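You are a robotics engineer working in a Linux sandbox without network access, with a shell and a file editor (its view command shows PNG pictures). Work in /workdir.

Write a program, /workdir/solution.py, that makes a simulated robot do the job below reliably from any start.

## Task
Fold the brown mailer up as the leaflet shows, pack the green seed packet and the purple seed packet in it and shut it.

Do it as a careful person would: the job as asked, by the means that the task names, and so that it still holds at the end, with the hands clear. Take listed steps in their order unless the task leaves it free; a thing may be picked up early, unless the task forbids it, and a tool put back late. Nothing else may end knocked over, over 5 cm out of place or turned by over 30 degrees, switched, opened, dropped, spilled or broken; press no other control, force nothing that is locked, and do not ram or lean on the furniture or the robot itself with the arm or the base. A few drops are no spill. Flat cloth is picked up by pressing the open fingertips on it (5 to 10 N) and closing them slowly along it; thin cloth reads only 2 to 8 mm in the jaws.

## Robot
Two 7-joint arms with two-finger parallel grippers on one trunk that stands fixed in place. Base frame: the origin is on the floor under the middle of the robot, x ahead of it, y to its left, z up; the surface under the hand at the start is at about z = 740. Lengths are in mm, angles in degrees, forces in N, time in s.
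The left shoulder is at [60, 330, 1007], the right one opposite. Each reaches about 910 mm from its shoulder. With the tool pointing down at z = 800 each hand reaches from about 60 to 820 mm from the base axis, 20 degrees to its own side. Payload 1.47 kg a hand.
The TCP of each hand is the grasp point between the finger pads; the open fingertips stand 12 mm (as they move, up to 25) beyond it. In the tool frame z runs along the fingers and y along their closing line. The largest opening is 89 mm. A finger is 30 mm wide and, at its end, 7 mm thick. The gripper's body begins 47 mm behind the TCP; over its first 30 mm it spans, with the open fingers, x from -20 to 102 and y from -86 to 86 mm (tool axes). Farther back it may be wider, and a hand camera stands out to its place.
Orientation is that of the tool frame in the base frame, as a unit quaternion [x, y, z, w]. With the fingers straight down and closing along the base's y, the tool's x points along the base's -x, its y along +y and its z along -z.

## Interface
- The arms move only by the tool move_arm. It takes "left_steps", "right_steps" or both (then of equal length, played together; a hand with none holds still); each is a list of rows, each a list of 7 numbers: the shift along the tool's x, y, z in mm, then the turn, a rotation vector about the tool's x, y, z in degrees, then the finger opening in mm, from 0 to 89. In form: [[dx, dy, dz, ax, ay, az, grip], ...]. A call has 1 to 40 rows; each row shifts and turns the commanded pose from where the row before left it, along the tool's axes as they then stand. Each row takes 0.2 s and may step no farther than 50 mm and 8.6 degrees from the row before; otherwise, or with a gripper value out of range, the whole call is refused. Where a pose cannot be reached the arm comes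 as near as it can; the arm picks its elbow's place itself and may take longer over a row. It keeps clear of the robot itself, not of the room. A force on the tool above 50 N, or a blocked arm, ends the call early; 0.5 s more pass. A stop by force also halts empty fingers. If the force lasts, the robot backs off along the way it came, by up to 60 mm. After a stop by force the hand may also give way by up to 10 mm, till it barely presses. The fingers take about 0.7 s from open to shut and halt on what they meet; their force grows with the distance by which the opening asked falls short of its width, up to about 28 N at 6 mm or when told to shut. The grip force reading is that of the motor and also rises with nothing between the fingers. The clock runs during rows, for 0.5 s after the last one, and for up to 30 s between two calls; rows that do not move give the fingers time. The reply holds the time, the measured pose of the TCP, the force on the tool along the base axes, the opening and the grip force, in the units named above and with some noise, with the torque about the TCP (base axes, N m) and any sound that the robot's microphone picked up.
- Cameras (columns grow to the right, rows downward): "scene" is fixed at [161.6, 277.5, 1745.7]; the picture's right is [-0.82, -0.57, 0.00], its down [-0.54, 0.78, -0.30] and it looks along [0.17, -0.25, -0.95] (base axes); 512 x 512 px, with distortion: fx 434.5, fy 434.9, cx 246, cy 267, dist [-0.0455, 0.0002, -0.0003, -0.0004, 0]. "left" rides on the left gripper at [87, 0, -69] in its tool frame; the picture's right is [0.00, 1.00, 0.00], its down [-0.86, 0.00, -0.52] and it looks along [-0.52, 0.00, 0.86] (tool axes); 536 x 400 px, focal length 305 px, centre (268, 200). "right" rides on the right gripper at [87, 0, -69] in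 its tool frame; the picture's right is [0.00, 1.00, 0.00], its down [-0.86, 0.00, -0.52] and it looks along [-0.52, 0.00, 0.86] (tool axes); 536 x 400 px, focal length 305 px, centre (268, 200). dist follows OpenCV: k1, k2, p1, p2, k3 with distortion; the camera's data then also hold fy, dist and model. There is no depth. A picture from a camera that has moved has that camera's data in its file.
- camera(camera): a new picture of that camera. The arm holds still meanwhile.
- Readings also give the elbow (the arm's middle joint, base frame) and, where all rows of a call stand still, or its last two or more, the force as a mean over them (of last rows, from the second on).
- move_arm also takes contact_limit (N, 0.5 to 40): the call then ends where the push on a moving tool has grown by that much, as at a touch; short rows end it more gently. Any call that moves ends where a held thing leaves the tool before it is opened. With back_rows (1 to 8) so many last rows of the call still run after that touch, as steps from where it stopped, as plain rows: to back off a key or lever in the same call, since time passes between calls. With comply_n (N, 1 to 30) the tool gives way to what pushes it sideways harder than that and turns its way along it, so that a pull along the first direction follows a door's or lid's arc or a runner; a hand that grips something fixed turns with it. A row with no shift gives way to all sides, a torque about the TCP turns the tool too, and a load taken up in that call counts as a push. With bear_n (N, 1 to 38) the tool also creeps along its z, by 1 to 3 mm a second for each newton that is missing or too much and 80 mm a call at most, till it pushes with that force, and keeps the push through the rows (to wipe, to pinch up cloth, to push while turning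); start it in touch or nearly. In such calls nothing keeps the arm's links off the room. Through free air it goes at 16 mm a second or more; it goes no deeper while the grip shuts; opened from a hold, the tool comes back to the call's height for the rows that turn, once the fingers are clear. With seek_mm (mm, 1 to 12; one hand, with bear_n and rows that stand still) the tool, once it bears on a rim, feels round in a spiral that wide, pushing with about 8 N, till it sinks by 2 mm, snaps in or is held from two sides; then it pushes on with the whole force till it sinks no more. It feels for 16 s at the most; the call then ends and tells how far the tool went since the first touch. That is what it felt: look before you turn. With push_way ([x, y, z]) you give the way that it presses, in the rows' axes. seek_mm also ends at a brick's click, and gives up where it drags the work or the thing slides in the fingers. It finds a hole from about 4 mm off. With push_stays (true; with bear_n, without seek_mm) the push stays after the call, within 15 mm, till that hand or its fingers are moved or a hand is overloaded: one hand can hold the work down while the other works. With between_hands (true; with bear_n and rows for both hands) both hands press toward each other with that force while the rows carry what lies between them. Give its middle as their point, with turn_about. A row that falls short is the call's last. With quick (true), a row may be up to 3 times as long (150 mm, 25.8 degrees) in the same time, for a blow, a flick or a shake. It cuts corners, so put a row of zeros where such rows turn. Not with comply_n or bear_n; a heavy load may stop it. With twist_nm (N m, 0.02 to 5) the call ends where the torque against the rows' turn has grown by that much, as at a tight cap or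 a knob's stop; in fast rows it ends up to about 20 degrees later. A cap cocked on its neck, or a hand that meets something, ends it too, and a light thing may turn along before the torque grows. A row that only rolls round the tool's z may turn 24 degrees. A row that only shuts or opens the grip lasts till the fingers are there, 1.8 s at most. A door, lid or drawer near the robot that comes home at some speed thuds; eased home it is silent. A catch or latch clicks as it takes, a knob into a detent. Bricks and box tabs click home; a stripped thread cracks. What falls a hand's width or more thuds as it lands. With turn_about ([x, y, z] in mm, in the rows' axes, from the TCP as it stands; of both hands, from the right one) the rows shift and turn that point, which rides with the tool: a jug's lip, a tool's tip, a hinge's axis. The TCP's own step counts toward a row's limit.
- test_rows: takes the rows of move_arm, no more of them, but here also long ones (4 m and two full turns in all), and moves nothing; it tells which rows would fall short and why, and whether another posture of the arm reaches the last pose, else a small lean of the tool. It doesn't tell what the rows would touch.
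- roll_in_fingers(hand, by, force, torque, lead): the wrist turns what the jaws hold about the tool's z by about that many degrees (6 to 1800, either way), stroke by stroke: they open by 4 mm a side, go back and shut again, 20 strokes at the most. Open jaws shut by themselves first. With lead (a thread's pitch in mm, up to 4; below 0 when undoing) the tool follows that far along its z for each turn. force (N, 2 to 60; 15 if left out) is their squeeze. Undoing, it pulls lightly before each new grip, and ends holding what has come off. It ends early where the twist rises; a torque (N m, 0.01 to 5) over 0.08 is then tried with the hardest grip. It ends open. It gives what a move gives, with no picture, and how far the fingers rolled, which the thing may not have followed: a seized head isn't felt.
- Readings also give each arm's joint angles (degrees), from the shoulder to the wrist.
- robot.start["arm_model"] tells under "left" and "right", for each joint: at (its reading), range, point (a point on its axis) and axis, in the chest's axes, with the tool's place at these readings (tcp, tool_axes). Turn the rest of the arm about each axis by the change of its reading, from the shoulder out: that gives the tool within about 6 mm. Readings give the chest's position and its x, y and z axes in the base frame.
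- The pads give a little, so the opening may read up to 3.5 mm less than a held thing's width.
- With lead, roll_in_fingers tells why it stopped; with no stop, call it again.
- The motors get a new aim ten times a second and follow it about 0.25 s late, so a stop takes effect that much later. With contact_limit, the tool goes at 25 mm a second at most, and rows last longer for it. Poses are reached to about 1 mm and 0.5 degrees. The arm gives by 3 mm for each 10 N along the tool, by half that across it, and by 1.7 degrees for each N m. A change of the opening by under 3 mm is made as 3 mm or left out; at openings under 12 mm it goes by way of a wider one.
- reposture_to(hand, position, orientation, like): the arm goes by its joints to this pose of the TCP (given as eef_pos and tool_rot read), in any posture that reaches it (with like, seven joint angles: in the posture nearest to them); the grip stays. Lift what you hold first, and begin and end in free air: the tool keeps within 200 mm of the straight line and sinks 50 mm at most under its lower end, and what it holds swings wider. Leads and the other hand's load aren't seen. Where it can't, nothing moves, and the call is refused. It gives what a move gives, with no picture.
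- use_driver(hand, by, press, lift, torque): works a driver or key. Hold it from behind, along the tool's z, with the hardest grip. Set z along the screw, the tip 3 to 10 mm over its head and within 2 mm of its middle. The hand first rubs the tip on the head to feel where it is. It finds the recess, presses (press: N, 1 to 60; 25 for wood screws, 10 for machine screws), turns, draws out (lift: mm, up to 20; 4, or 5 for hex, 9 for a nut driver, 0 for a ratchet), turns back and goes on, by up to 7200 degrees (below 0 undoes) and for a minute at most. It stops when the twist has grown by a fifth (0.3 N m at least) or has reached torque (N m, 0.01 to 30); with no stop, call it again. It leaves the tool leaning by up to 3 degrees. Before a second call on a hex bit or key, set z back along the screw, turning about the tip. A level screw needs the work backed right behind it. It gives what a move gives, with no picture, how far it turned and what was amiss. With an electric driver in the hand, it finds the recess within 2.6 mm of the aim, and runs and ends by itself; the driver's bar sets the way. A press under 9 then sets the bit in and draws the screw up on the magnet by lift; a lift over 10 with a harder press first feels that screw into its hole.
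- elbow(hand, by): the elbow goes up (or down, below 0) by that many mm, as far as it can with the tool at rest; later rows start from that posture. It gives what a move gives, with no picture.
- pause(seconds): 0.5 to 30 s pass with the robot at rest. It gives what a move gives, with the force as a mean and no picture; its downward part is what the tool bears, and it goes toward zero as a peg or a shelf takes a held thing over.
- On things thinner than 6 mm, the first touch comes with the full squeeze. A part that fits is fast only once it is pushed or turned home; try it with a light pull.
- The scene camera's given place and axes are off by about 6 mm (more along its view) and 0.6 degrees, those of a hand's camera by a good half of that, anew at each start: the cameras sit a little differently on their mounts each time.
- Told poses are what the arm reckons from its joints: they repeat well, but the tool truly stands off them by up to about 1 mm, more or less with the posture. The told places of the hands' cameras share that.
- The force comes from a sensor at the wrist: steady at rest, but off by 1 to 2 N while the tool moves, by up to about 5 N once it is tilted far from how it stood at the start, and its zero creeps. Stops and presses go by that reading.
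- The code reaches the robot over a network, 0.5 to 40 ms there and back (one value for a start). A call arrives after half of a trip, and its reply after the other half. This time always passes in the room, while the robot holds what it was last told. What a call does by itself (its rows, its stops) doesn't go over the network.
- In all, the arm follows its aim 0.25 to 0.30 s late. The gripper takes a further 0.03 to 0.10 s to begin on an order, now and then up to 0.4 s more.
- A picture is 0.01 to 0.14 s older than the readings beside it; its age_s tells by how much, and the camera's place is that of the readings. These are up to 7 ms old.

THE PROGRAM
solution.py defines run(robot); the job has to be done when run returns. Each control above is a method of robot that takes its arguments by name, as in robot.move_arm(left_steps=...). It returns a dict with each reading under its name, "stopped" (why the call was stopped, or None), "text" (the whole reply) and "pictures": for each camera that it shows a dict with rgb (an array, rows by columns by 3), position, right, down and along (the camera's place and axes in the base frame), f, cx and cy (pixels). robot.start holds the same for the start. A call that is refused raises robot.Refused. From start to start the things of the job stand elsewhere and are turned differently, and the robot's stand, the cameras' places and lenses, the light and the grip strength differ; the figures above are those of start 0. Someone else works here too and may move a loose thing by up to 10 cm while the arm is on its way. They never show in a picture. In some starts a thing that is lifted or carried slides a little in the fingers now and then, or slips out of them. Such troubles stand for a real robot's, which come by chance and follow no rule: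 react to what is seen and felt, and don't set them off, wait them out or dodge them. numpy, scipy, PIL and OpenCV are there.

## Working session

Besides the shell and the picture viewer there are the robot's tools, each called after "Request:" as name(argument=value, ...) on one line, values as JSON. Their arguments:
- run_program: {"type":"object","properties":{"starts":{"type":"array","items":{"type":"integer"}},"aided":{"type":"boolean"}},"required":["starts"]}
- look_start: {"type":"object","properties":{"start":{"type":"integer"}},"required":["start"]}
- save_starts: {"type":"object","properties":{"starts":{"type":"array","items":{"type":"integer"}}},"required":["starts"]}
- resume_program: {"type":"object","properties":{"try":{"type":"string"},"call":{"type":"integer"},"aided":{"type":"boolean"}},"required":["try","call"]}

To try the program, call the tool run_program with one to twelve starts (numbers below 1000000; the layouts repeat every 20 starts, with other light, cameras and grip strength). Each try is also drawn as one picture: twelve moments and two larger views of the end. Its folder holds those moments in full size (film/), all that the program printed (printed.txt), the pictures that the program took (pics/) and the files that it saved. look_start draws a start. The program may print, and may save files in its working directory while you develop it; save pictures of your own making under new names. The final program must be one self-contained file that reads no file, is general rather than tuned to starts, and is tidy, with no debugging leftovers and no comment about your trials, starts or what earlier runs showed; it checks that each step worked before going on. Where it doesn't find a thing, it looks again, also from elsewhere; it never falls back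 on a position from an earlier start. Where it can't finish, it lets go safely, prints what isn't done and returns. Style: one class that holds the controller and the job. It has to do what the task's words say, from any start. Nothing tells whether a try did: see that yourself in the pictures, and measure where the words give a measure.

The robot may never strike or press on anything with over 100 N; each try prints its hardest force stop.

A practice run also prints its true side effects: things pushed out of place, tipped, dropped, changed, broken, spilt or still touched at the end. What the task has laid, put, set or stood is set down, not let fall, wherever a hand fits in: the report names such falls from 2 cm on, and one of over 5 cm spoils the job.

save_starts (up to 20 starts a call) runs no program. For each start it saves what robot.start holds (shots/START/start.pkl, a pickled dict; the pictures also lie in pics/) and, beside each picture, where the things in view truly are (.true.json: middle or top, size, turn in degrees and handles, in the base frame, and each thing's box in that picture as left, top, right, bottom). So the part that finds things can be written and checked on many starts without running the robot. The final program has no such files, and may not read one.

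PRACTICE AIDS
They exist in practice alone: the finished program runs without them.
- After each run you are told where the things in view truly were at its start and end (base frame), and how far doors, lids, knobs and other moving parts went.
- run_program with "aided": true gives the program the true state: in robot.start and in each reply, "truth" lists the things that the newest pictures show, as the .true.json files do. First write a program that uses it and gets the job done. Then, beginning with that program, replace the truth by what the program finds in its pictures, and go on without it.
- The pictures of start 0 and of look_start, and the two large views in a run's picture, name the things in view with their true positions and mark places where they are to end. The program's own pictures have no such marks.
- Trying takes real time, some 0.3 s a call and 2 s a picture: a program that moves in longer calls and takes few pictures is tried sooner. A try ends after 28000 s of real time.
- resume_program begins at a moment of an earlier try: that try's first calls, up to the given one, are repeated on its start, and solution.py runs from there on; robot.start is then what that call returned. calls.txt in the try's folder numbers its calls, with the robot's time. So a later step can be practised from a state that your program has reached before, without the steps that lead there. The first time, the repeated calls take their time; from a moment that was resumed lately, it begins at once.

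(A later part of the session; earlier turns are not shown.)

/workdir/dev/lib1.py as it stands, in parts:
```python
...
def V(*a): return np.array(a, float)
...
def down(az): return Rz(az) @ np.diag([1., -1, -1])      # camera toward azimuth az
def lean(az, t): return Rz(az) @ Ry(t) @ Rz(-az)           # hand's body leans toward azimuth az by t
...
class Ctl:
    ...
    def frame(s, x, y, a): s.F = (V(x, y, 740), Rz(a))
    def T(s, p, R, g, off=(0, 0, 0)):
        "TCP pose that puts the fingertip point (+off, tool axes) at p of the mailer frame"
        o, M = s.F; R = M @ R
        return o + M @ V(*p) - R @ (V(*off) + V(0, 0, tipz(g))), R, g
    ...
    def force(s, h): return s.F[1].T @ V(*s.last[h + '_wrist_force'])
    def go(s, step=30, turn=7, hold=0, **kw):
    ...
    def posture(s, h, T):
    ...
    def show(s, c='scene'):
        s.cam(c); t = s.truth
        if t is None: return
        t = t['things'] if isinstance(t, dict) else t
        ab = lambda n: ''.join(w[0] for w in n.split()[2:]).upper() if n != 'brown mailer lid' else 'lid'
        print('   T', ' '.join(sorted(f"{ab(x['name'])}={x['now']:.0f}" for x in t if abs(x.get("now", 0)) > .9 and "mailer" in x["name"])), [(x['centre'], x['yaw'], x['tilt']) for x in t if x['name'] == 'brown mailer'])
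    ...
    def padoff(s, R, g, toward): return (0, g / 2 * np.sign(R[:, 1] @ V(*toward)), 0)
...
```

```bash
cd /workdir; cat dev/lib1.py dev/geom.py dev/model.py dev/e1.py
```

```text
import numpy as np, cv2
from scipy.spatial.transform import Rotation as Rot, Slerp
np.set_printoptions(precision=1, suppress=True, linewidth=200)
HANDS = ('left', 'right')
def Rx(a): return Rot.from_euler('x', a, degrees=True).as_matrix()
def Ry(a): return Rot.from_euler('y', a, degrees=True).as_matrix()
def Rz(a): return Rot.from_euler('z', a, degrees=True).as_matrix()
def V(*a): return np.array(a, float)
def sind(a): return np.sin(np.radians(a))
def cosd(a): return np.cos(np.radians(a))
def down(az): return Rz(az) @ np.diag([1., -1, -1])      # camera toward azimuth az
def lean(az, t): return Rz(az) @ Ry(t) @ Rz(-az)           # hand's body leans toward azimuth az by t
def tipz(w): return 12 + np.sqrt(55**2 - (w / 2 - 9)**2) - 42.04
def angle(A, B): return np.degrees(Rot.from_matrix(A.T @ B).magnitude())

MODEL = {'left': {'at': [53.61, -29.04, -41.79, 127.01, -19.46, 76.26, -159.56], 'range': [[-175.0, 175.0], [-116.0, 118.0], [-175.0, 175.0], [-3.0, 181.0], [-175.0, 175.0], [-95.0, 178.0], [-175.0, 175.0]], 'point': [[60.0, 330.0, 0.0], [60.0, 330.0, 0.0], [-24.4, 444.5, 256.2], [24.1, 437.7, 275.2], [361.2, 339.9, 264.9], [361.2, 339.9, 264.9], [432.5, 313.5, 167.9]], 'axis': [[0.0, 0.0, -1.0], [0.805, 0.5933, 0.0], [0.288, -0.3908, -0.8743], [0.2545, 0.9114, -0.3235], [-0.9106, 0.3385, 0.2373], [0.3485, 0.9373, 0.0001], [-0.0002, 0.0, 1.0]], 'slides': [False, False, False, False, False, False, False], 'tcp': [432.5, 313.5, 18.1], 'tool_axes': [[-1.0, -0.0008, -0.0002], [-0.0008, 1.0, 0.0], [0.0002, 0.0, -1.0]]}, 'right': {'at': [40.92, -12.48, -2.13, 115.09, -0.49, 77.37, -141.08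], 'range': [[-175.0, 175.0], [-116.0, 118.0], [-175.0, 175.0], [-3.0, 181.0], [-175.0, 175.0], [-95.0, 178.0], [-175.0, 175.0]], 'point': [[60.0, -330.0, 0.0], [60.0, -330.0, 0.0], [12.2, -371.5, 286.1], [52.1, -339.4, 297.4], [325.7, -119.1, 298.2], [325.7, -119.1, 298.2], [384.8, -71.4, 201.2]], 'axis': [[0.0, 0.0, 1.0], [-0.655, 0.7556, 0.0], [-0.1633, -0.1415, 0.9764], [-0.6272, 0.7788, 0.008], [0.759, 0.6134, -0.2185], [-0.6286, 0.7777, -0.0004], [0.0004, -0.0001, -1.0]], 'slides': [False, False, False, False, False, False, False], 'tcp': [384.9, -71.4, 51.4], 'tool_axes': [[-1.0, -0.0005, -0.0004], [-0.0005, 1.0, -0.0001], [0.0004, -0.0001, -1.0]]}}
class Arm:
    def __init__(s, m, chest):
        s.at = V(*m['at']); s.lim = np.array(m['range']); s.pt = np.array(m['point']) + chest
        s.ax = np.array(m['axis']); s.ax /= np.linalg.norm(s.ax, axis=1)[:, None]
        s.tcp = V(*m['tcp']) + chest; s.R0 = Rot.from_matrix(np.array(m['tool_axes']).T).as_matrix()
    def fk(s, q):
        R, t = np.eye(3), np.zeros(3); P, A = [], []
        Ms = Rot.from_rotvec(s.ax * (q - s.at)[:, None], degrees=True).as_matrix()
        for M, p, a in zip(Ms, s.pt, s.ax):
            P.append(R @ p + t); A.append(R @ a)
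            t = R @ (p - M @ p) + t; R = R @ M
        return R @ s.tcp + t, R @ s.R0, np.array(P), np.array(A)
    def ik(s, p, R, q, rest=None):
        q = V(*q)
        for it in range(100):
            x, X, P, A = s.fk(q)
            e = np.r_[(p - x) / 300, Rot.from_matrix(R @ X.T).as_rotvec()]
            J = np.vstack([np.cross(A, x - P).T / 300, A.T])
            Ji = J.T @ np.linalg.inv(J @ J.T + 1e-4 * np.eye(6))
            d = np.degrees(Ji @ e)
            if it < 80: d += (np.eye(7) - Ji @ J) @ (V(0, 0, -.3, 0, 0, 0, 0) * q)
            d *= min(1, 15 / max(1e-9, np.abs(d).max()))
            q = np.clip(q + d, s.lim[:, 0] + 2, s.lim[:, 1] - 2)
            if np.abs(d).max() < .02: break
        return q, np.linalg.norm(e) * 300

class Ctl:
    def __init__(s, robot):
        s.r = robot; s.last = robot.start
        if 'left_eef_pos' not in s.last: s.last = robot.pause(seconds=0.5)
        s.grip = {h: float(np.clip(round(s.last[h + '_width']), 0, 89)) for h in HANDS}
        s.cmd = {h: s.pose(h) for h in HANDS}
        s.F = (np.zeros(3), np.eye(3)); s.verbose = True
        s.arm = {h: Arm(robot.start.get('arm_model', MODEL)[h], V(0, 0, 1007)) for h in HANDS}
    def pose(s, h):
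        return V(*s.last[h + '_eef_pos']), Rot.from_quat(s.last[h + '_tool_rot']).as_matrix()
    def frame(s, x, y, a): s.F = (V(x, y, 740), Rz(a))
    def T(s, p, R, g, off=(0, 0, 0)):
        "TCP pose that puts the fingertip point (+off, tool axes) at p of the mailer frame"
        o, M = s.F; R = M @ R
        return o + M @ V(*p) - R @ (V(*off) + V(0, 0, tipz(g))), R, g
    def tip(s, h):
        p, R = s.pose(h); o, M = s.F
        return M.T @ (p + R[:, 2] * tipz(s.last[h + '_width']) - o)
    def force(s, h): return s.F[1].T @ V(*s.last[h + '_wrist_force'])
    def go(s, step=30, turn=7, hold=0, **kw):
        tg = {h: kw.pop(h) for h in HANDS if h in kw}
        tg = {h: (w if isinstance(w, list) else [w]) for h, w in tg.items()}
        m = max(len(w) for w in tg.values())
        cur = {h: (*s.cmd[h], s.grip[h]) for h in tg}; rows = {h: [] for h in tg}; ends = {h: [] for h in tg}
        for k in range(m):
            nx = {h: w[min(k, len(w) - 1)] for h, w in tg.items()}
            n = max(1, *[int(np.ceil(max(np.linalg.norm(nx[h][0] - cur[h][0]) / step, angle(nx[h][1], cur[h][1]) / turn) - 1e-6)) for h in tg])
            for h in tg:
                (p0, R0, g0), (p, R, g) = cur[h], nx[h]
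                rv = Rot.from_matrix(R0.T @ R).as_rotvec() / n; D = Rot.from_rotvec(rv).as_matrix(); RR = R0
                for i in range(n):
                    rows[h].append([*map(float, RR.T @ (p - p0) / n), *map(float, np.degrees(rv)), float(g)]); RR = RR @ D
                    ends[h].append((p0 + (p - p0) * (i + 1) / n, RR, g))
                cur[h] = nx[h]
        for h in tg:
            rows[h] += [[0.] * 6 + [float(cur[h][2])]] * hold; ends[h] += [cur[h]] * hold
        N = len(next(iter(rows.values())))
        at = lambda h, i: ends[h][i] if h in tg else (*s.cmd[h], s.grip[h])
        gaps = [gap(at('left', i), at('right', i)) for i in sorted({*range(0, N, 3), N - 1})]
        if min(gaps) < 8: print('   !! hands', np.array(gaps))
        if min(gaps) < 0: raise SystemExit
        for i in range(0, N, 40):
            s.last = s.r.move_arm(**{h + '_steps': r[i:i + 40] for h, r in rows.items()}, **kw)
            for h in tg:
                p, R, g = ends[h][min(N, i + 40) - 1]; s.cmd[h] = (p, R); s.grip[h] = g
            odd = s.last['stopped'] or 'out of reach' in s.last['text'] or 'bear_n' in kw or 'comply_n' in kw
            if s.verbose or odd:
                for h in tg:
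                    q, Q = s.pose(h); p, R = s.cmd[h]
                    print(f"{s.last['time_s']:.0f}s {h[0]} tip{s.tip(h)} e{s.F[1].T @ (q - p)} {angle(Q, R):.1f} F{s.force(h)} w{s.last[h + '_width']}", (s.last['stopped'] or '')[:90])
            s.notes()
            if odd:
                for h in tg: s.cmd[h] = s.pose(h)
                if s.last['stopped']: break
        return s.last
    def notes(s):
        for l in s.last['text'].split('\n'):
            if not (l.startswith(('time_s', 'left_', 'right_', 'chest', 'stops so', 'stopped in')) or 'joints allow' in l): print('   >', l[:220])
    def posture(s, h, T):
        p, R, g = T; a = s.arm[h]; best = None
        for j7 in (0, -120, 120):
            j1 = np.degrees(np.arctan2(p[1] - a.pt[0][1], p[0] - 60)) * a.ax[0][2]
            q, e = a.ik(p, R, [j1, 0, 0, 80, 0, 80, j7])
            c = e * 100 + np.abs(q[[2, 4, 6]]).sum()
            if best is None or c < best[0]: best = (c, q, e)
        s.last = s.r.reposture_to(hand=h, position=[*map(float, p)], orientation=[*map(float, Rot.from_matrix(R).as_quat())], like=[*map(float, best[1])])
        s.cmd[h] = (p, R)
        print('posture', h, best[1], round(best[2], 1), s.last[h + '_joint angles'], s.pose(h)[0] - p, s.last['stopped']); s.notes()
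    def cam(s, c):
        r = s.r.camera(camera=c); s.truth = r.get('truth')
        return r['pictures'][c]
    def show(s, c='scene'):
        s.cam(c); t = s.truth
        if t is None: return
        t = t['things'] if isinstance(t, dict) else t
        ab = lambda n: ''.join(w[0] for w in n.split()[2:]).upper() if n != 'brown mailer lid' else 'lid'
        print('   T', ' '.join(sorted(f"{ab(x['name'])}={x['now']:.0f}" for x in t if abs(x.get("now", 0)) > .9 and "mailer" in x["name"])), [(x['centre'], x['yaw'], x['tilt']) for x in t if x['name'] == 'brown mailer'])
    def feel(s, h, p, R, g, d, dist, lim, off=(0, 0, 0), ds=1.0):
        "step from p along d until the force against d has grown by lim"
        d = V(*d); p = V(*p); v = s.verbose; s.verbose = False
        s.go(**{h: s.T(p, R, g, off)}, hold=2); f0 = s.force(h); log = []
        for i in range(1, int(dist / ds) + 1):
            s.go(**{h: s.T(p + d * i * ds, R, g, off)})
            f = -(s.force(h) - f0) @ d; log.append(f)
            if f > lim: break
        s.verbose = v
        print('feel', h, p + d * i * ds, 'tip', s.tip(h), np.array(log), s.force(h))
        return p + d * i * ds, f
    def press(s, h, p, R, g, N=22, z=3.0):
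        "press the lowest fingertip points on the card at p (u, v)"
        C = np.array([(a * 15, b * (g / 2 + k), 0) for a in (-1, 1) for b in (-1, 1) for k in (0, 5)]) @ R.T
        low = C[C[:, 2] < C[:, 2].min() + .5].mean(0); q = V(*p, z) - low
        d = N * (V(0, 0, -.15) - .15 * R[2, 2] * R[:, 2])
        s.go(**{h: [s.T(q + V(0, 0, 25), R, g), s.T(q + V(0, 0, 4), R, g)]})
        s.go(**{h: s.T(q + d, R, g)}, step=3, hold=2)
    def up(s, h, d=30, g=None):
        p, R = s.cmd[h]; s.go(**{h: (p + V(0, 0, d), R, s.grip[h] if g is None else g)}, step=20)
    def padoff(s, R, g, toward): return (0, g / 2 * np.sign(R[:, 1] @ V(*toward)), 0)
    def locate(s, cam='scene'):
        s.show(cam); t = s.truth['things'] if isinstance(s.truth, dict) else s.truth
        m = [x for x in t if x['name'] == 'brown mailer']
        if m: s.frame(*m[0]['centre'][:2], m[0]['yaw'] + 90)
# ---- hand envelope: boxes (centre, half sizes, rotation) in the tool frame
def hand_boxes(w, wrist=True):
    t = tipz(w); I = np.eye(3); B = []
    def bar(a, b, hx, hy):
        a, b = V(*a), V(*b); d = b - a; L = np.linalg.norm(d); z = d / L
        x = V(1, 0, 0) if abs(z[0]) < 1e-6 else np.cross(V(0, 1, 0), z); y = np.cross(z, x)
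        return ((a + b) / 2, V(hx, hy, L / 2), np.column_stack([x, y, z]))
    for s in (-1, 1):
        B.append((V(0, s * (w / 2 + 3), t - 20), V(15.5, 3, 20), I))
        B.append((V(0, s * (w / 2 + 6), t - 26), V(15.5, 6, 18), I))
        B.append(bar((0, s * (w / 2 + 9), t - 44), (0, s * (w / 2 + 28), t - 63), 15, 7))
        B.append(bar((0, s * (w / 2 + 9), t - 44), (0, s * 20, -76), 14, 6))
        k = np.interp(w, [0, 45, 89], [46, 65, 79]), np.interp(w, [0, 45, 89], [-38, -50, -68])
        B.append(bar((0, s * (w / 2 + 24), t - 61), (0, s * (k[0] + 3), k[1]), 7, 6))
        B.append(bar((0, s * k[0], k[1] + 4), (0, s * 40, -88), 7, 6))
    B.append((V(4, 0, -70), V(25, 50, 23), I))
    B.append((V(1, 0, -122), V(35, 48, 30), I))
    B.append((V(-46, 0, -101), V(13, 17, 22), I))
    B.append((V(88, 0, -84), V(15, 15, 15), Ry(-31)))
    B.append(bar((30, 0, -125), (80, 0, -95), 6, 6))
    if wrist: B.append((V(0, 0, -215), V(38, 38, 65), I))
    return B
_G = np.array([(a, b, c) for a in np.linspace(-1, 1, 5) for b in np.linspace(-1, 1, 5) for c in np.linspace(-1, 1, 7) if max(abs(a), abs(b), abs(c)) == 1])
def place(B, p, R): return [(p + R @ c, h, R @ M) for c, h, M in B]
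def points(B): return np.vstack([c + (_G * h) @ M.T for c, h, M in B])
def sdf(B, P):
    out = []
    for c, h, M in B:
        q = np.abs((P - c) @ M) - h
        out.append((np.linalg.norm(np.maximum(q, 0), axis=1) + np.minimum(q.max(1), 0)).min())
    return np.array(out)
def gap(Ta, Tb):
    A = place(hand_boxes(Ta[2]), *Ta[:2]); B = place(hand_boxes(Tb[2]), *Tb[:2])
    return min(sdf(A, points(B)).min(), sdf(B, points(A)).min())
# ---- the blank: name -> (parent, hinge point, hinge axis, outline) in flat coordinates (u, v)
def blank():
    P = {'base': (None, None, None, [(-49, -78.5), (49, -78.5), (49, 78.5), (-49, 78.5)]),
         'FW': ('base', (-49, 0), (0, 1), [(-49, -75), (-49, 75), (-109, 75), (-109, -75)]),
         'BW': ('base', (49, 0), (0, -1), [(49, -75), (110, -75), (110, 75), (49, 75)]),
         'lid': ('BW', (110, 0), (0, -1), [(110, -67), (204.5, -67), (204.5, 67), (110, 67)]),
         'TF': ('lid', (204.5, 0), (0, -1), [(204.5, -61), (240, -61), (252, -55), (257.5, -42), (257.5, 42), (252, 55), (240, 61), (204.5, 61)])}
    for n, s in (('L', 1), ('R', -1)):
        m = lambda pts: [(u, s * v) for u, v in pts]
        ear = [(52, 75), (52, 114), (55, 118), (91, 118), (105, 97), (106, 75)]
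        P[n + 'FE'] = ('FW', (0, s * 75), (s, 0), m([(-u, v) for u, v in ear]))
        P[n + 'BE'] = ('BW', (0, s * 75), (s, 0), m(ear))
        P[n + 'OW'] = ('base', (0, s * 78.5), (s, 0), m([(-49.5, 78.5), (49.5, 78.5), (49.5, 139.5), (-49.5, 139.5)]))
        P[n + 'WT'] = (n + 'OW', (0, s * 139.5), (s, 0), m([(-45.5, 139.5), (45.5, 139.5), (45.5, 146), (-45.5, 146)]))
        P[n + 'IW'] = (n + 'WT', (0, s * 146), (s, 0), m([(-45.5, 146), (45.5, 146), (42, 204), (-42, 204)]))
        P[n + 'LW'] = ('lid', (0, s * 67), (s, 0), m([(113, 67), (114, 77), (122, 91), (135, 102), (155, 113), (180, 113), (197, 67)]))
    return P
BLANK = blank()
def fold(ang):
    "name -> (R, t) taking flat points (u, v, z) to the folded state"
    X = {}
    for n, (par, h, ax, _) in BLANK.items():
        if par is None: X[n] = (np.eye(3), np.zeros(3)); continue
        M = Rot.from_rotvec(V(*ax, 0) * ang.get(n, 0), degrees=True).as_matrix(); h = V(*h, 1.5); R, t = X[par]
        X[n] = (R @ M, R @ (h - M @ h) + t)
    return X
def panel_points(n, d=4):
    o = np.array(BLANK[n][3], np.float32); lo, hi = o.min(0), o.max(0)
    g = [(u, v) for u in np.arange(lo[0], hi[0], d) for v in np.arange(lo[1], hi[1], d) if cv2.pointPolygonTest(o, (float(u), float(v)), False) > 0]
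    for a, b in zip(o, np.roll(o, -1, 0)):
        g += [tuple(a + (b - a) * k) for k in np.arange(0, 1, d / 2 / np.linalg.norm(b - a))]
    g = np.array(g, float); return np.c_[g, np.full(len(g), 1.5)]
PTS = {n: panel_points(n) for n in BLANK}
def clearance(T, ang):
    "distance of a hand (TCP pose in the mailer frame) from each panel and the table"
    B = place(hand_boxes(T[2]), *T[:2]); out = {}
    for n, (R, t) in fold(ang).items():
        d = sdf(B, PTS[n] @ R.T + t); out[n] = (round(d.min() - 1.5, 1), int(d.argmin()))
    out['table'] = (round(points(B)[:, 2].min(), 1), 0)
    return out
def draw(Ts, ang, views=((180, 0), (90, 0), (180, 89), (215, 30)), s=1.25, c=(0, 0, 100), size=(420, 380)):
    faces = []
    for n, (R, t) in fold(ang).items():
        o = np.array(BLANK[n][3], float); faces.append((np.c_[o, np.full(len(o), 1.5)] @ R.T + t, (90, 150, 200)))
    for T, col in zip(Ts, ((200, 120, 120), (120, 200, 120), (120, 120, 200))):
        for cc, h, M in place(hand_boxes(T[2]), *T[:2]):
            for k in range(3):
                for sg in (-1, 1):
                    q = np.roll(np.array([(sg, -1, -1), (sg, 1, -1), (sg, 1, 1), (sg, -1, 1)]), k, 1)
                    faces.append((cc + (q * h) @ M.T, col))
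    ims = []
    for az, el in views:
        e = V(cosd(az) * cosd(el), sind(az) * cosd(el), sind(el)); r = V(-sind(az), cosd(az), 0); up = np.cross(e, r)
        im = np.full((size[1], size[0], 3), 255, np.uint8)
        for P, col in sorted(faces, key=lambda f: f[0].mean(0) @ e):
            q = np.c_[size[0] / 2 + (P - c) @ r * s, size[1] / 2 - (P - c) @ up * s].astype(np.int32)
            ov = im.copy(); cv2.fillPoly(ov, [q], col); im = cv2.addWeighted(ov, .6, im, .4, 0); cv2.polylines(im, [q], True, tuple(int(x * .5) for x in col), 1)
        ims.append(im)
    return np.hstack(ims)
def lift_edge(c, h, e, n, hinge, R, top, N=8, W=50):
    "e: edge point (u, v); n: outward normal; hinge: (u, axis sign)"
    n = V(*n, 0); off = c.padoff(R, W, n); e = V(*e, 0)
    c.go(**{h: [c.T(e + 5 * n + V(0, 0, 30), R, W, off), c.T(e + 5 * n + V(0, 0, 4), R, W, off)]})
    p, f = c.feel(h, e + 5 * n + V(0, 0, 2), R, W, (0, 0, -1), 10, 4, ds=.7, off=off)
    p, f = c.feel(h, p, R, W, -n, 16, N + 1, ds=1, off=off)
    u0, sg = hinge; r = abs(p[0] - u0)
    for a in (3, 8, 15, 25, top):
        c.go(**{h: c.T((u0 + sg * r * cosd(a), p[1], p[2] + 1.5 + r * sind(a)), R, W, off)}, step=3)
def run(robot):
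    c = Ctl(robot); c.frame(341, 143, 2.1)
    RR = lean(180, 4) @ down(90); RL = lean(0, 35) @ down(0); v = -28
    c.posture('right', c.T((-125, v, 150), RR, 50))
    c.posture('left', c.T((15, 0, 150), RL, 89))
    c.press('left', (5, -5), RL, 89, 24)
    lift_edge(c, 'right', (-109, v), (-1, 0), (-49, -1), RR, 45)
    c.show('right')
    def at(a, W=30, v=-40, r=48):
        b = np.clip(90 - a, 0, 20); RR = lean(180, b) @ down(90); off = c.padoff(RR, W, (-1, 0, 0))
        if a < 70: p = V(-49 - 60 * cosd(a), v, 60 * sind(a)) + 12 * V(sind(b), 0, -cosd(b))
        else: p = V(-49 - 1.5 * sind(a) - r * cosd(a), v, 1.5 - 1.5 * cosd(a) + r * sind(a))
        return c.T(p, RR, W, off)
    p, R = c.cmd['right']
    c.go(right=[(p + V(-25, 0, 0), R, 50), at(15, 50)], step=8)
    c.up('left', 40); c.locate('right')
    RL = lean(90, 35) @ down(0)
    c.press('left', (22, 55), RL, 0, 20)
    c.go(right=[at(a, 50) for a in range(15, 71, 5)] + [at(a) for a in range(75, 131, 5)], step=8, hold=2)
    for a in (135, 140, 145, 150, 155):
        c.go(right=at(a), step=8, hold=2); c.show('right')
        if np.linalg.norm(c.force('right')) > 14: break
    robot.pause(seconds=30); c.show('right')
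    c.go(right=[at(b) for b in range(a, 69, -10)], step=10); c.show('right')
    c.up('right', 80); c.up('left', 80); c.show('right')
```

View /workdir/start0/pics/000_scene.png

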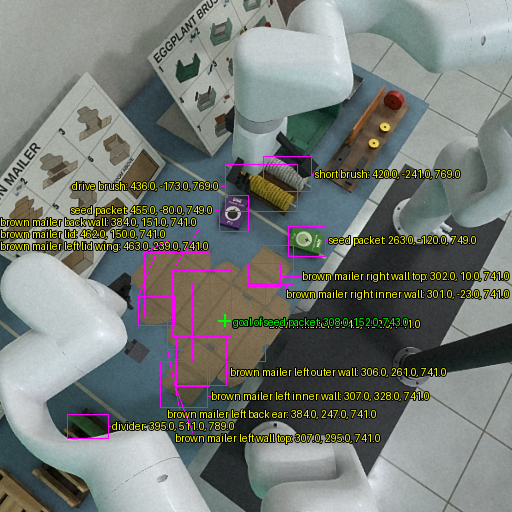

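```bash
cd /workdir; ls pics start0 start0/pics runs/012_start7 runs/012_start7/pics runs/012_start7/film; cat shots/7/pics/*scene*.true.json | head -c 5000
```

```text
pics:
a.png
all0.png
all1.png
blank.png
leaf.png
r.png

runs/012_start7:
calls.txt
film
film.png
pics
printed.txt
solution.py

runs/012_start7/film:
00_0s.png
01_13s.png
02_19s.png
03_30s.png
04_40s.png
05_46s.png
06_58s.png
07_64s.png
08_79s.png
09_94s.png
10_100s.png
11_121s.png

runs/012_start7/pics:
000_left.json
000_left.png
000_right.json
000_right.png
000_scene.json
000_scene.png
046_right.json
046_right.png
048_right.json
048_right.png
050_right.json
050_right.png
052_right.json
052_right.png
054_right.json
054_right.png
056_right.json
056_right.png
059_right.json
059_right.png
061_right.json
061_right.png
063_right.json
063_right.png
065_right.json
065_right.png
079_right.json
079_right.png
082_right.json
082_right.png
084_right.json
084_right.png
087_right.json
087_right.png
089_right.json
089_right.png
092_right.json
092_right.png
094_right.json
094_right.png
097_right.json
097_right.png
100_right.json
100_right.png
103_right.json
103_right.png
106_right.json
106_right.png

start0:
pics

start0/pics:
000_left.json
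000_left.png
000_right.json
000_right.png
000_scene.json
000_scene.png
{"time_s": 0.0, "things": [{"name": "brown mailer", "centre": [341.0, 143.0, 741.0], "size": [156.0, 98.0, 3.0], "yaw": -88.0, "tilt": 0, "foot_top_z": [740.0, 743.0], "box": [178, 251, 275, 330]}, {"name": "seed packet", "centre": [246.0, -74.0, 749.0], "size": [52.0, 80.0, 18.0], "yaw": -6.0, "tilt": 0, "foot_top_z": [740.0, 758.0], "box": [252, 369, 308, 427]}, {"name": "brown mailer inside", "top": [345.0, 143.0, 743.0], "size": [112.0, 71.0], "yaw": -88.0}, {"name": "seed packet", "centre": [463.0, -40.0, 749.0], "size": [52.0, 80.0, 18.0], "yaw": -101.0, "tilt": 0, "foot_top_z": [740.0, 758.0], "box": [318, 281, 370, 326]}, {"name": "drive brush", "centre": [436.0, -173.0, 769.0], "size": [42.0, 42.0, 214.0], "yaw": -90.0, "tilt": 90, "foot_top_z": [747.0, 791.0], "box": [356, 311, 434, 400]}, {"name": "brown mailer left back ear", "centre": [416.0, 242.0, 741.0], "handles": [[411.0, 258.0, 741.0]], "moves": "turns", "axis": [1.0, 0.04, 0.0], "pivot": [419.0, 221.0, 741.0], "now": 0.0, "shut_open": [90.0, 0.0], "box": [201, 227, 235, 250]}, {"name": "brown mailer left lid wing", "centre": [495.0, 238.0, 741.0], "handles": [[504.0, 260.0, 741.0]], "moves": "turns", "axis": [1.0, 0.04, 0.0], "pivot": [495.0, 216.0, 741.0], "now": 0.0, "shut_open": [90.0, 0.0], "box": [233, 203, 267, 233]}, {"name": "brown mailer left wall top", "centre": [336.0, 286.0, 741.0], "moves": "turns", "axis": [1.0, 0.04, 0.0], "pivot": [336.0, 282.0, 741.0], "now": -0.0, "shut_open": [90.0, 0.0], "box": [155, 233, 191, 264]}, {"name": "brown mailer left inner wall", "centre": [335.0, 319.0, 741.0], "handles": [[334.0, 341.0, 741.0]], "moves": "turns", "axis": [1.0, 0.04, 0.0], "pivot": [336.0, 289.0, 741.0], "now": -0.0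, "shut_open": [90.0, 0.0], "box": [136, 219, 188, 261]}, {"name": "brown mailer left outer wall", "centre": [337.0, 252.0, 741.0], "moves": "turns", "axis": [1.0, 0.04, 0.0], "pivot": [338.0, 221.0, 741.0], "now": -0.0, "shut_open": [90.0, 0.0], "box": [156, 233, 214, 282]}, {"name": "short brush", "centre": [420.0, -241.0, 769.0], "size": [42.0, 42.0, 183.0], "yaw": -90.0, "tilt": 90, "foot_top_z": [747.0, 791.0], "box": [390, 347, 457, 428]}, {"name": "divider", "centre": [395.0, 511.0, 789.0], "size": [114.0, 7.0, 82.0], "yaw": 0.0, "tilt": 0, "foot_top_z": [748.0, 830.0], "box": [94, 133, 144, 188]}, {"name": "roller rest", "centre": [420.0, -206.0, 747.0], "size": [116.0, 150.0, 13.0], "yaw": -90.0, "tilt": 0, "foot_top_z": [740.0, 753.0], "box": [351, 328, 458, 434]}, {"name": "brown mailer back wall", "centre": [421.0, 146.0, 741.0], "moves": "turns", "axis": [0.04, -1.0, 0.0], "pivot": [390.0, 145.0, 741.0], "now": -0.0, "shut_open": [90.0, 0.0], "box": [215, 233, 294, 294]}, {"name": "brown mailer lid", "centre": [499.0, 149.0, 741.0], "moves": "turns", "axis": [0.04, -1.0, 0.0], "pivot": [451.0, 147.0, 741.0], "now": -0.0, "shut_open": [90.0, 0.0], "box": [239, 208, 321, 271]}, {"name": "brown mailer right inner wall", "centre": [348.0, -33.0, 741.0], "handles": [[349.0, -55.0, 741.0]], "moves": "turns", "axis": [-1.0, -0.04, 0.0], "pivot": [347.0, -3.0, 741.0], "now": -0.0, "shut_open": [90.0, 0.0], "box": [270, 317, 328, 372]}]}
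```

View /workdir/pics/leaf.png

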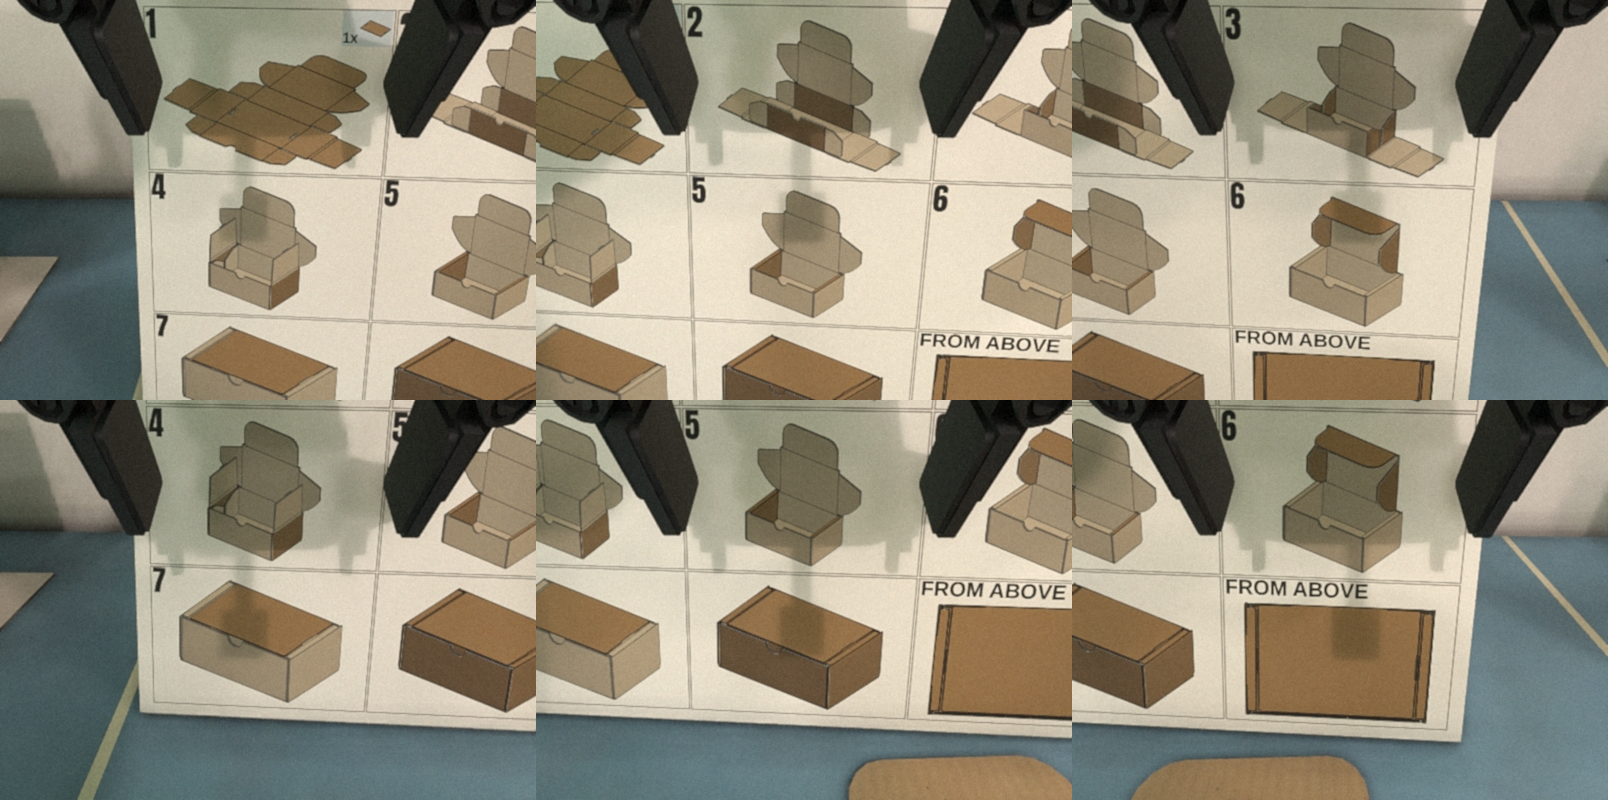

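View /workdir/pics/blank.png

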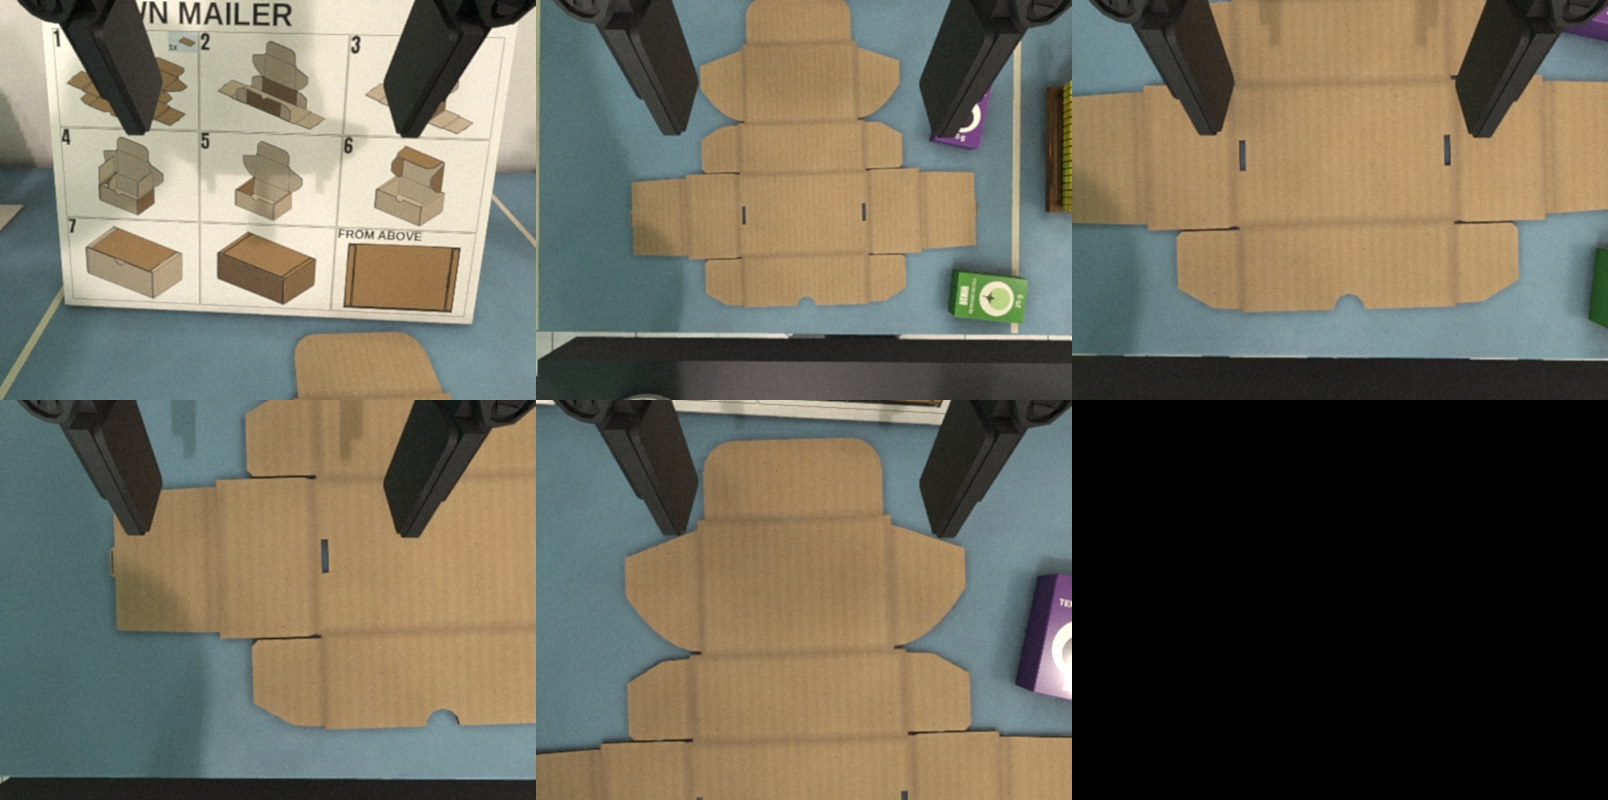

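View /workdir/runs/012_start7/film.png

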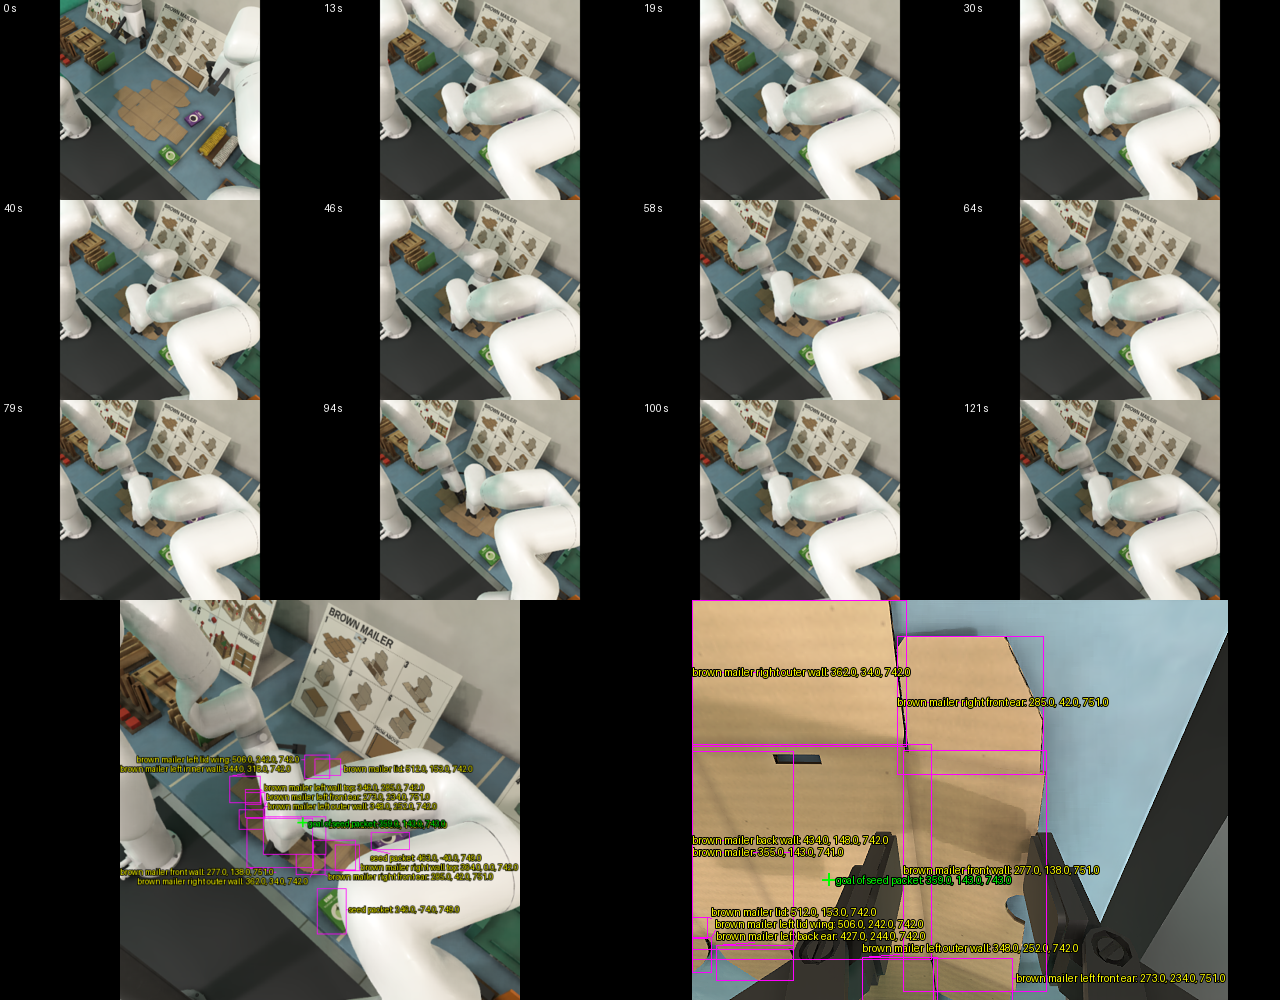

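```bash
cd /workdir; cat dev/mk.sh; python3 - <<'E'
import re
s=open('dev/lib1.py').read()
s=s.replace("    def up(s, h, d=30, g=None):","""    def bear(s, h, N, way=(0, 0, -1), rows=3, **kw):
        p, R = s.cmd[h]; w = R.T @ s.F[1] @ V(*way)
        return s.go(**{h: (p, R, s.grip[h])}, hold=rows, bear_n=N, push_way=[*map(float, w)], **kw)
    def hold(s, h, p, R, g, N=25, z=3.0):
        C = np.array([(a * 15, b * (g / 2 + k), 0) for a in (-1, 1) for b in (-1, 1) for k in (0, 5)]) @ R.T
        low = C[C[:, 2] < C[:, 2].min() + .5].mean(0); q = V(*p, z) - low
        s.go(**{h: [s.T(q + V(0, 0, 25), R, g), s.T(q + V(0, 0, 3), R, g)]})
        s.bear(h, N, push_stays=True)
    def up(s, h, d=30, g=None):""")
open('dev/lib1.py','w').write(s)
E
cat > dev/e2.py <<'E'
def run(robot):
    c = Ctl(robot); c.frame(341, 143, 2.1)
    RL = lean(80, 30) @ down(0); v = -35
    c.posture('right', c.T((-125, v, 150), down(-90), 50))
    c.posture('left', c.T((25, 40, 150), RL, 0))
    c.hold('left', (25, 40), RL, 0, 30)
    for W, ln, N in ((50, 4, 7), (50, 4, 13), (89, 2.5, 7), (89, 2.5, 13)):
        print('----', W, ln, N)
        R = lean(180, ln) @ down(-90); off = c.padoff(R, W, (-1, 0, 0))
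        c.go(right=[c.T((-116, v, 25), R, W, off), c.T((-116, v, 3), R, W, off)], hold=2)
        c.bear('right', 3)
        c.bear('right', N + 2, (1, 0, 0))
        p, _ = c.cmd['right']; print(c.force('left'))
        c.go(right=(p + c.F[1] @ V(1.2, 0, 12), c.cmd['right'][1], W), step=6, hold=2, bear_n=N, push_way=[*map(float, R.T @ V(1, 0, 0))])
        c.show('right'); robot.pause(seconds=3); c.show('right')
        c.go(right=c.T((-125, v, 15), R, W, off))
E
dev/mk.sh e2; wc solution.py
```

```text
#!/bin/sh
cd /workdir; cat dev/lib1.py dev/geom.py dev/model.py dev/${1:-e1}.py > solution.py
  261  2684 17235 solution.py
```

Request:
run_program(starts=[7], aided=true)

```text
start 7: the program ran to its end; ended at 54 s after 36 calls; force stops 0; side effects: seed box is still touched; picture: runs/017_start7/film.png
truly, at the start (base frame, mm): brown mailer middle [341.0, 143.0, 741.0], turned -88.0 degrees; seed packet middle [246.0, -74.0, 749.0], turned -6.0 degrees; brown mailer inside top [345.0, 143.0, 743.0], turned -88.0 degrees; seed packet middle [463.0, -40.0, 749.0], turned -101.0 degrees; drive brush middle [436.0, -173.0, 769.0], turned -90.0 degrees; brown mailer left back ear middle [416.0, 242.0, 741.0], turned to 0.0 degrees (shut 90.0, open 0.0); brown mailer left lid wing middle [495.0, 238.0, 741.0], turned to 0.0 degrees (shut 90.0, open 0.0); brown mailer left wall top middle [336.0, 286.0, 741.0], turned to -0.0 degrees (shut 90.0, open 0.0); brown mailer left inner wall middle [335.0, 319.0, 741.0], turned to -0.0 degrees (shut 90.0, open 0.0); brown mailer left outer wall middle [337.0, 252.0, 741.0], turned to -0.0 degrees (shut 90.0, open 0.0); short brush middle [420.0, -241.0, 769.0], turned -90.0 degrees; divider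 middle [395.0, 511.0, 789.0], turned 0.0 degrees; roller rest middle [420.0, -206.0, 747.0], turned -90.0 degrees; brown mailer back wall middle [421.0, 146.0, 741.0], turned to -0.0 degrees (shut 90.0, open 0.0); brown mailer lid middle [499.0, 149.0, 741.0], turned to -0.0 degrees (shut 90.0, open 0.0); brown mailer right inner wall middle [348.0, -33.0, 741.0], turned to -0.0 degrees (shut 90.0, open 0.0)
truly, at the end (base frame, mm): brown mailer middle [353.0, 141.0, 741.0], turned -83.0 degrees; seed packet middle [246.0, -74.0, 749.0], turned -6.0 degrees; brown mailer inside top [357.0, 142.0, 743.0], turned -83.0 degrees; seed packet middle [464.0, -40.0, 749.0], turned -101.0 degrees; brown mailer front wall middle [275.0, 132.0, 742.0], turned to 0.1 degrees (shut 90.0, open 0.0); brown mailer left outer wall middle [341.0, 249.0, 742.0], turned to 0.1 degrees (shut 90.0, open 0.0); brown mailer right front ear middle [287.0, 37.0, 742.0], turned to -0.0 degrees (shut 90.0, open 0.0); brown mailer left back ear middle [420.0, 246.0, 742.0], turned to 0.1 degrees (shut 90.0, open 0.0); brown mailer back wall middle [432.0, 150.0, 742.0], turned to 0.1 degrees (shut 90.0, open 0.0); brown mailer left wall top middle [337.0, 283.0, 742.0], turned to -0.0 degrees (shut 90.0, open 0.0); brown mailer left front ear middle [265.0, 228.0, 742.0], turned to 0.0 degrees (shut 90.0, open 0.0); brown mailer right outer wall middle [366.0, 33.0, 742.0], turned to 0.4 degrees (shut 90.0, open 0.0); brown mailer left inner wall middle [333.0, 316.0, 742.0], turned to -0.0 degrees (shut 90.0, open 0.0); brown mailer left lid wing middle [499.0, 248.0, 742.0], turned to 0.0 degrees (shut 90.0, open 0.0); brown mailer lid middle [510.0, 159.0, 742.0], turned to -0.1 degrees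 (shut 90.0, open 0.0); brown mailer right back ear middle [442.0, 55.0, 742.0], turned to 0.0 degrees (shut 90.0, open 0.0)
truly, parts that move: brown mailer left back ear turns from 90 (shut) to 0 (open) degrees: 0 at the start, 0 to 0.1 on the way, 0.1 at the end; brown mailer left lid wing turns from 90 (shut) to 0 (open) degrees: 0 at the start, 0 to 0 on the way, 0 at the end; brown mailer left wall top turns from 90 (shut) to 0 (open) degrees: -0 at the start, -0 to -0 on the way, -0 at the end; brown mailer left inner wall turns from 90 (shut) to 0 (open) degrees: -0 at the start, -0 to -0 on the way, -0 at the end; brown mailer left outer wall turns from 90 (shut) to 0 (open) degrees: -0 at the start, -0 to 0.1 on the way, 0.1 at the end; brown mailer back wall turns from 90 (shut) to 0 (open) degrees: -0 at the start, -0 to 0.1 on the way, 0.1 at the end; brown mailer lid turns from 90 (shut) to 0 (open) degrees: -0 at the start, -0.1 to -0 on the way, -0.1 at the end; brown mailer right inner wall turns from 90 (shut) to 0 (open) degrees: -0 at the start, -0 to -0 on the way, -0 at the end
posture right [ 69.9   2.    0.1 124.1  -0.   54.  158. ] 0.0 [52.1, 2.3, 18.1, 123.9, -0.8, 54.1, 158.6] [ 0.1  0.6 -0.5] None
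posture left [  6.6 -22.   -0.1 151.6  36.5  57.1 -13.5] 0.0 [7.2, -22.1, -0.7, 151.6, 36.2, 57.1, -13.1] [0.3 0.1 0.2] None
12s l tip[ 9.7 36.   9.4] e[-0.3 -0.  -0.3] 0.3 F[-0.2 -0.3 -0.2] w0.0 
13s l tip[ 9.5 36.3  4.2] e[-0.7  0.5 -5.6] 0.7 F[-11.1   2.9  30.4] w0.0 
---- 50 4 7
15s r tip[-91.5 -34.8   5.3] e[-0.5  0.2  0.5] 0.1 F[-0.2 -0.2  0.1] w50.2 
17s r tip[-91.5 -35.3   2.5] e[-0.3 -0.3 -2.3] 0.3 F[-0.5 -1.5  4.4] w50.5 
18s r tip[-83.6 -34.4   2.4] e[ 7.9  0.9 -0.2] 0.0 F[-3.  -1.1  4.7] w50.9 
[-10.6   2.8  30.4]
20s r tip[-75.7 -35.5  12.6] e[ 6.6 -1.1 -1.7] 0.3 F[-0.2 -0.3  0. ] w50.2 
   T  [([344.0, 142.0, 741.0], -87.0, 0)]
   T  [([344.0, 142.0, 741.0], -87.0, 0)]
24s r tip[-98.8 -35.3  17.4] e[ 1.3 -0.3  0.6] 0.1 F[ 0.2 -0.1  0.1] w50.2 
---- 50 4 13
25s r tip[-90.6 -35.    4.8] e[ 0.5 -0.   0. ] 0.1 F[-0.2 -0.2 -0.2] w50.2 
26s r tip[-90.7 -34.4   2.5] e[ 0.4  0.6 -2.3] 0.2 F[-0.5 -0.2  3.3] w50.5 
28s r tip[-79.2 -34.1   2.3] e[11.7  0.4 -0.5] 0.8 F[-7.5 -1.4  6.2] w52.1 
[-7.5  2.  30.2]
29s r tip[-72.9 -37.2  10. ] e[ 5.1 -2.9 -4.3] 0.7 F[-8.7 -3.2 -0.6] w52.1 
   T FW=7 [([349.0, 142.0, 741.0], -85.0, 0)]
   T FW=7 [([350.0, 142.0, 741.0], -85.0, 0)]
34s r tip[-93.  -33.1  19.3] e[6.9 1.8 2.5] 1.0 F[-0.1 -0.3  0. ] w50.2 
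---- 89 2.5 7
35s r tip[-65.1 -32.8   8.1] e[6.3 2.1 3.2] 1.3 F[-0.2 -0.1  0. ] w88.9 
36s r tip[-65.  -32.5   3. ] e[ 6.4  2.4 -1.9] 1.3 F[-0.2 -0.5  1.1] w88.9 
38s r tip[-55.5 -32.3   2.9] e[ 9.5  0.3 -0.1] 0.3 F[-2.9  0.1  0.9] w88.9 
[-2.5  1.  29. ]
39s r tip[-53.7 -33.1  12.8] e[ 0.6 -0.9 -2.1] 0.3 F[-5.3  0.7 -1.5] w88.9 
   T FW=10 [([350.0, 142.0, 741.0], -85.0, 0)]
   T FW=10 [([351.0, 142.0, 741.0], -85.0, 0)]
44s r tip[-75.6 -34.8  19.5] e[4.9 0.2 2.6] 0.2 F[ 0.2 -0.1  0. ] w88.9 
---- 89 2.5 13
45s r tip[-67.8 -34.8   6.6] e[3.7 0.2 1.7] 0.2 F[-0.1 -0.1 -0.1] w88.9 
46s r tip[-67.7 -34.5   2.7] e[ 3.9  0.5 -2.2] 0.2 F[ 0.3 -0.   1.8] w88.9 
48s r tip[-54.1 -34.3   2.4] e[13.7  0.2 -0.5] 0.5 F[-5.5  0.6  3.8] w89.3 
[-1.7  0.6 28.4]
49s r tip[-50.8 -36.2  10.5] e[ 2.1 -1.8 -3.9] 0.9 F[-11.2  -2.6   0.1] w89.3 
   T FW=8 [([353.0, 141.0, 741.0], -84.0, 0)]
   T FW=8 [([353.0, 141.0, 741.0], -83.0, 0)]
54s r tip[-71.7 -33.9  20. ] e[8.7 1.  3.1] 1.2 F[0.1 0.1 0.1] w88.9
```

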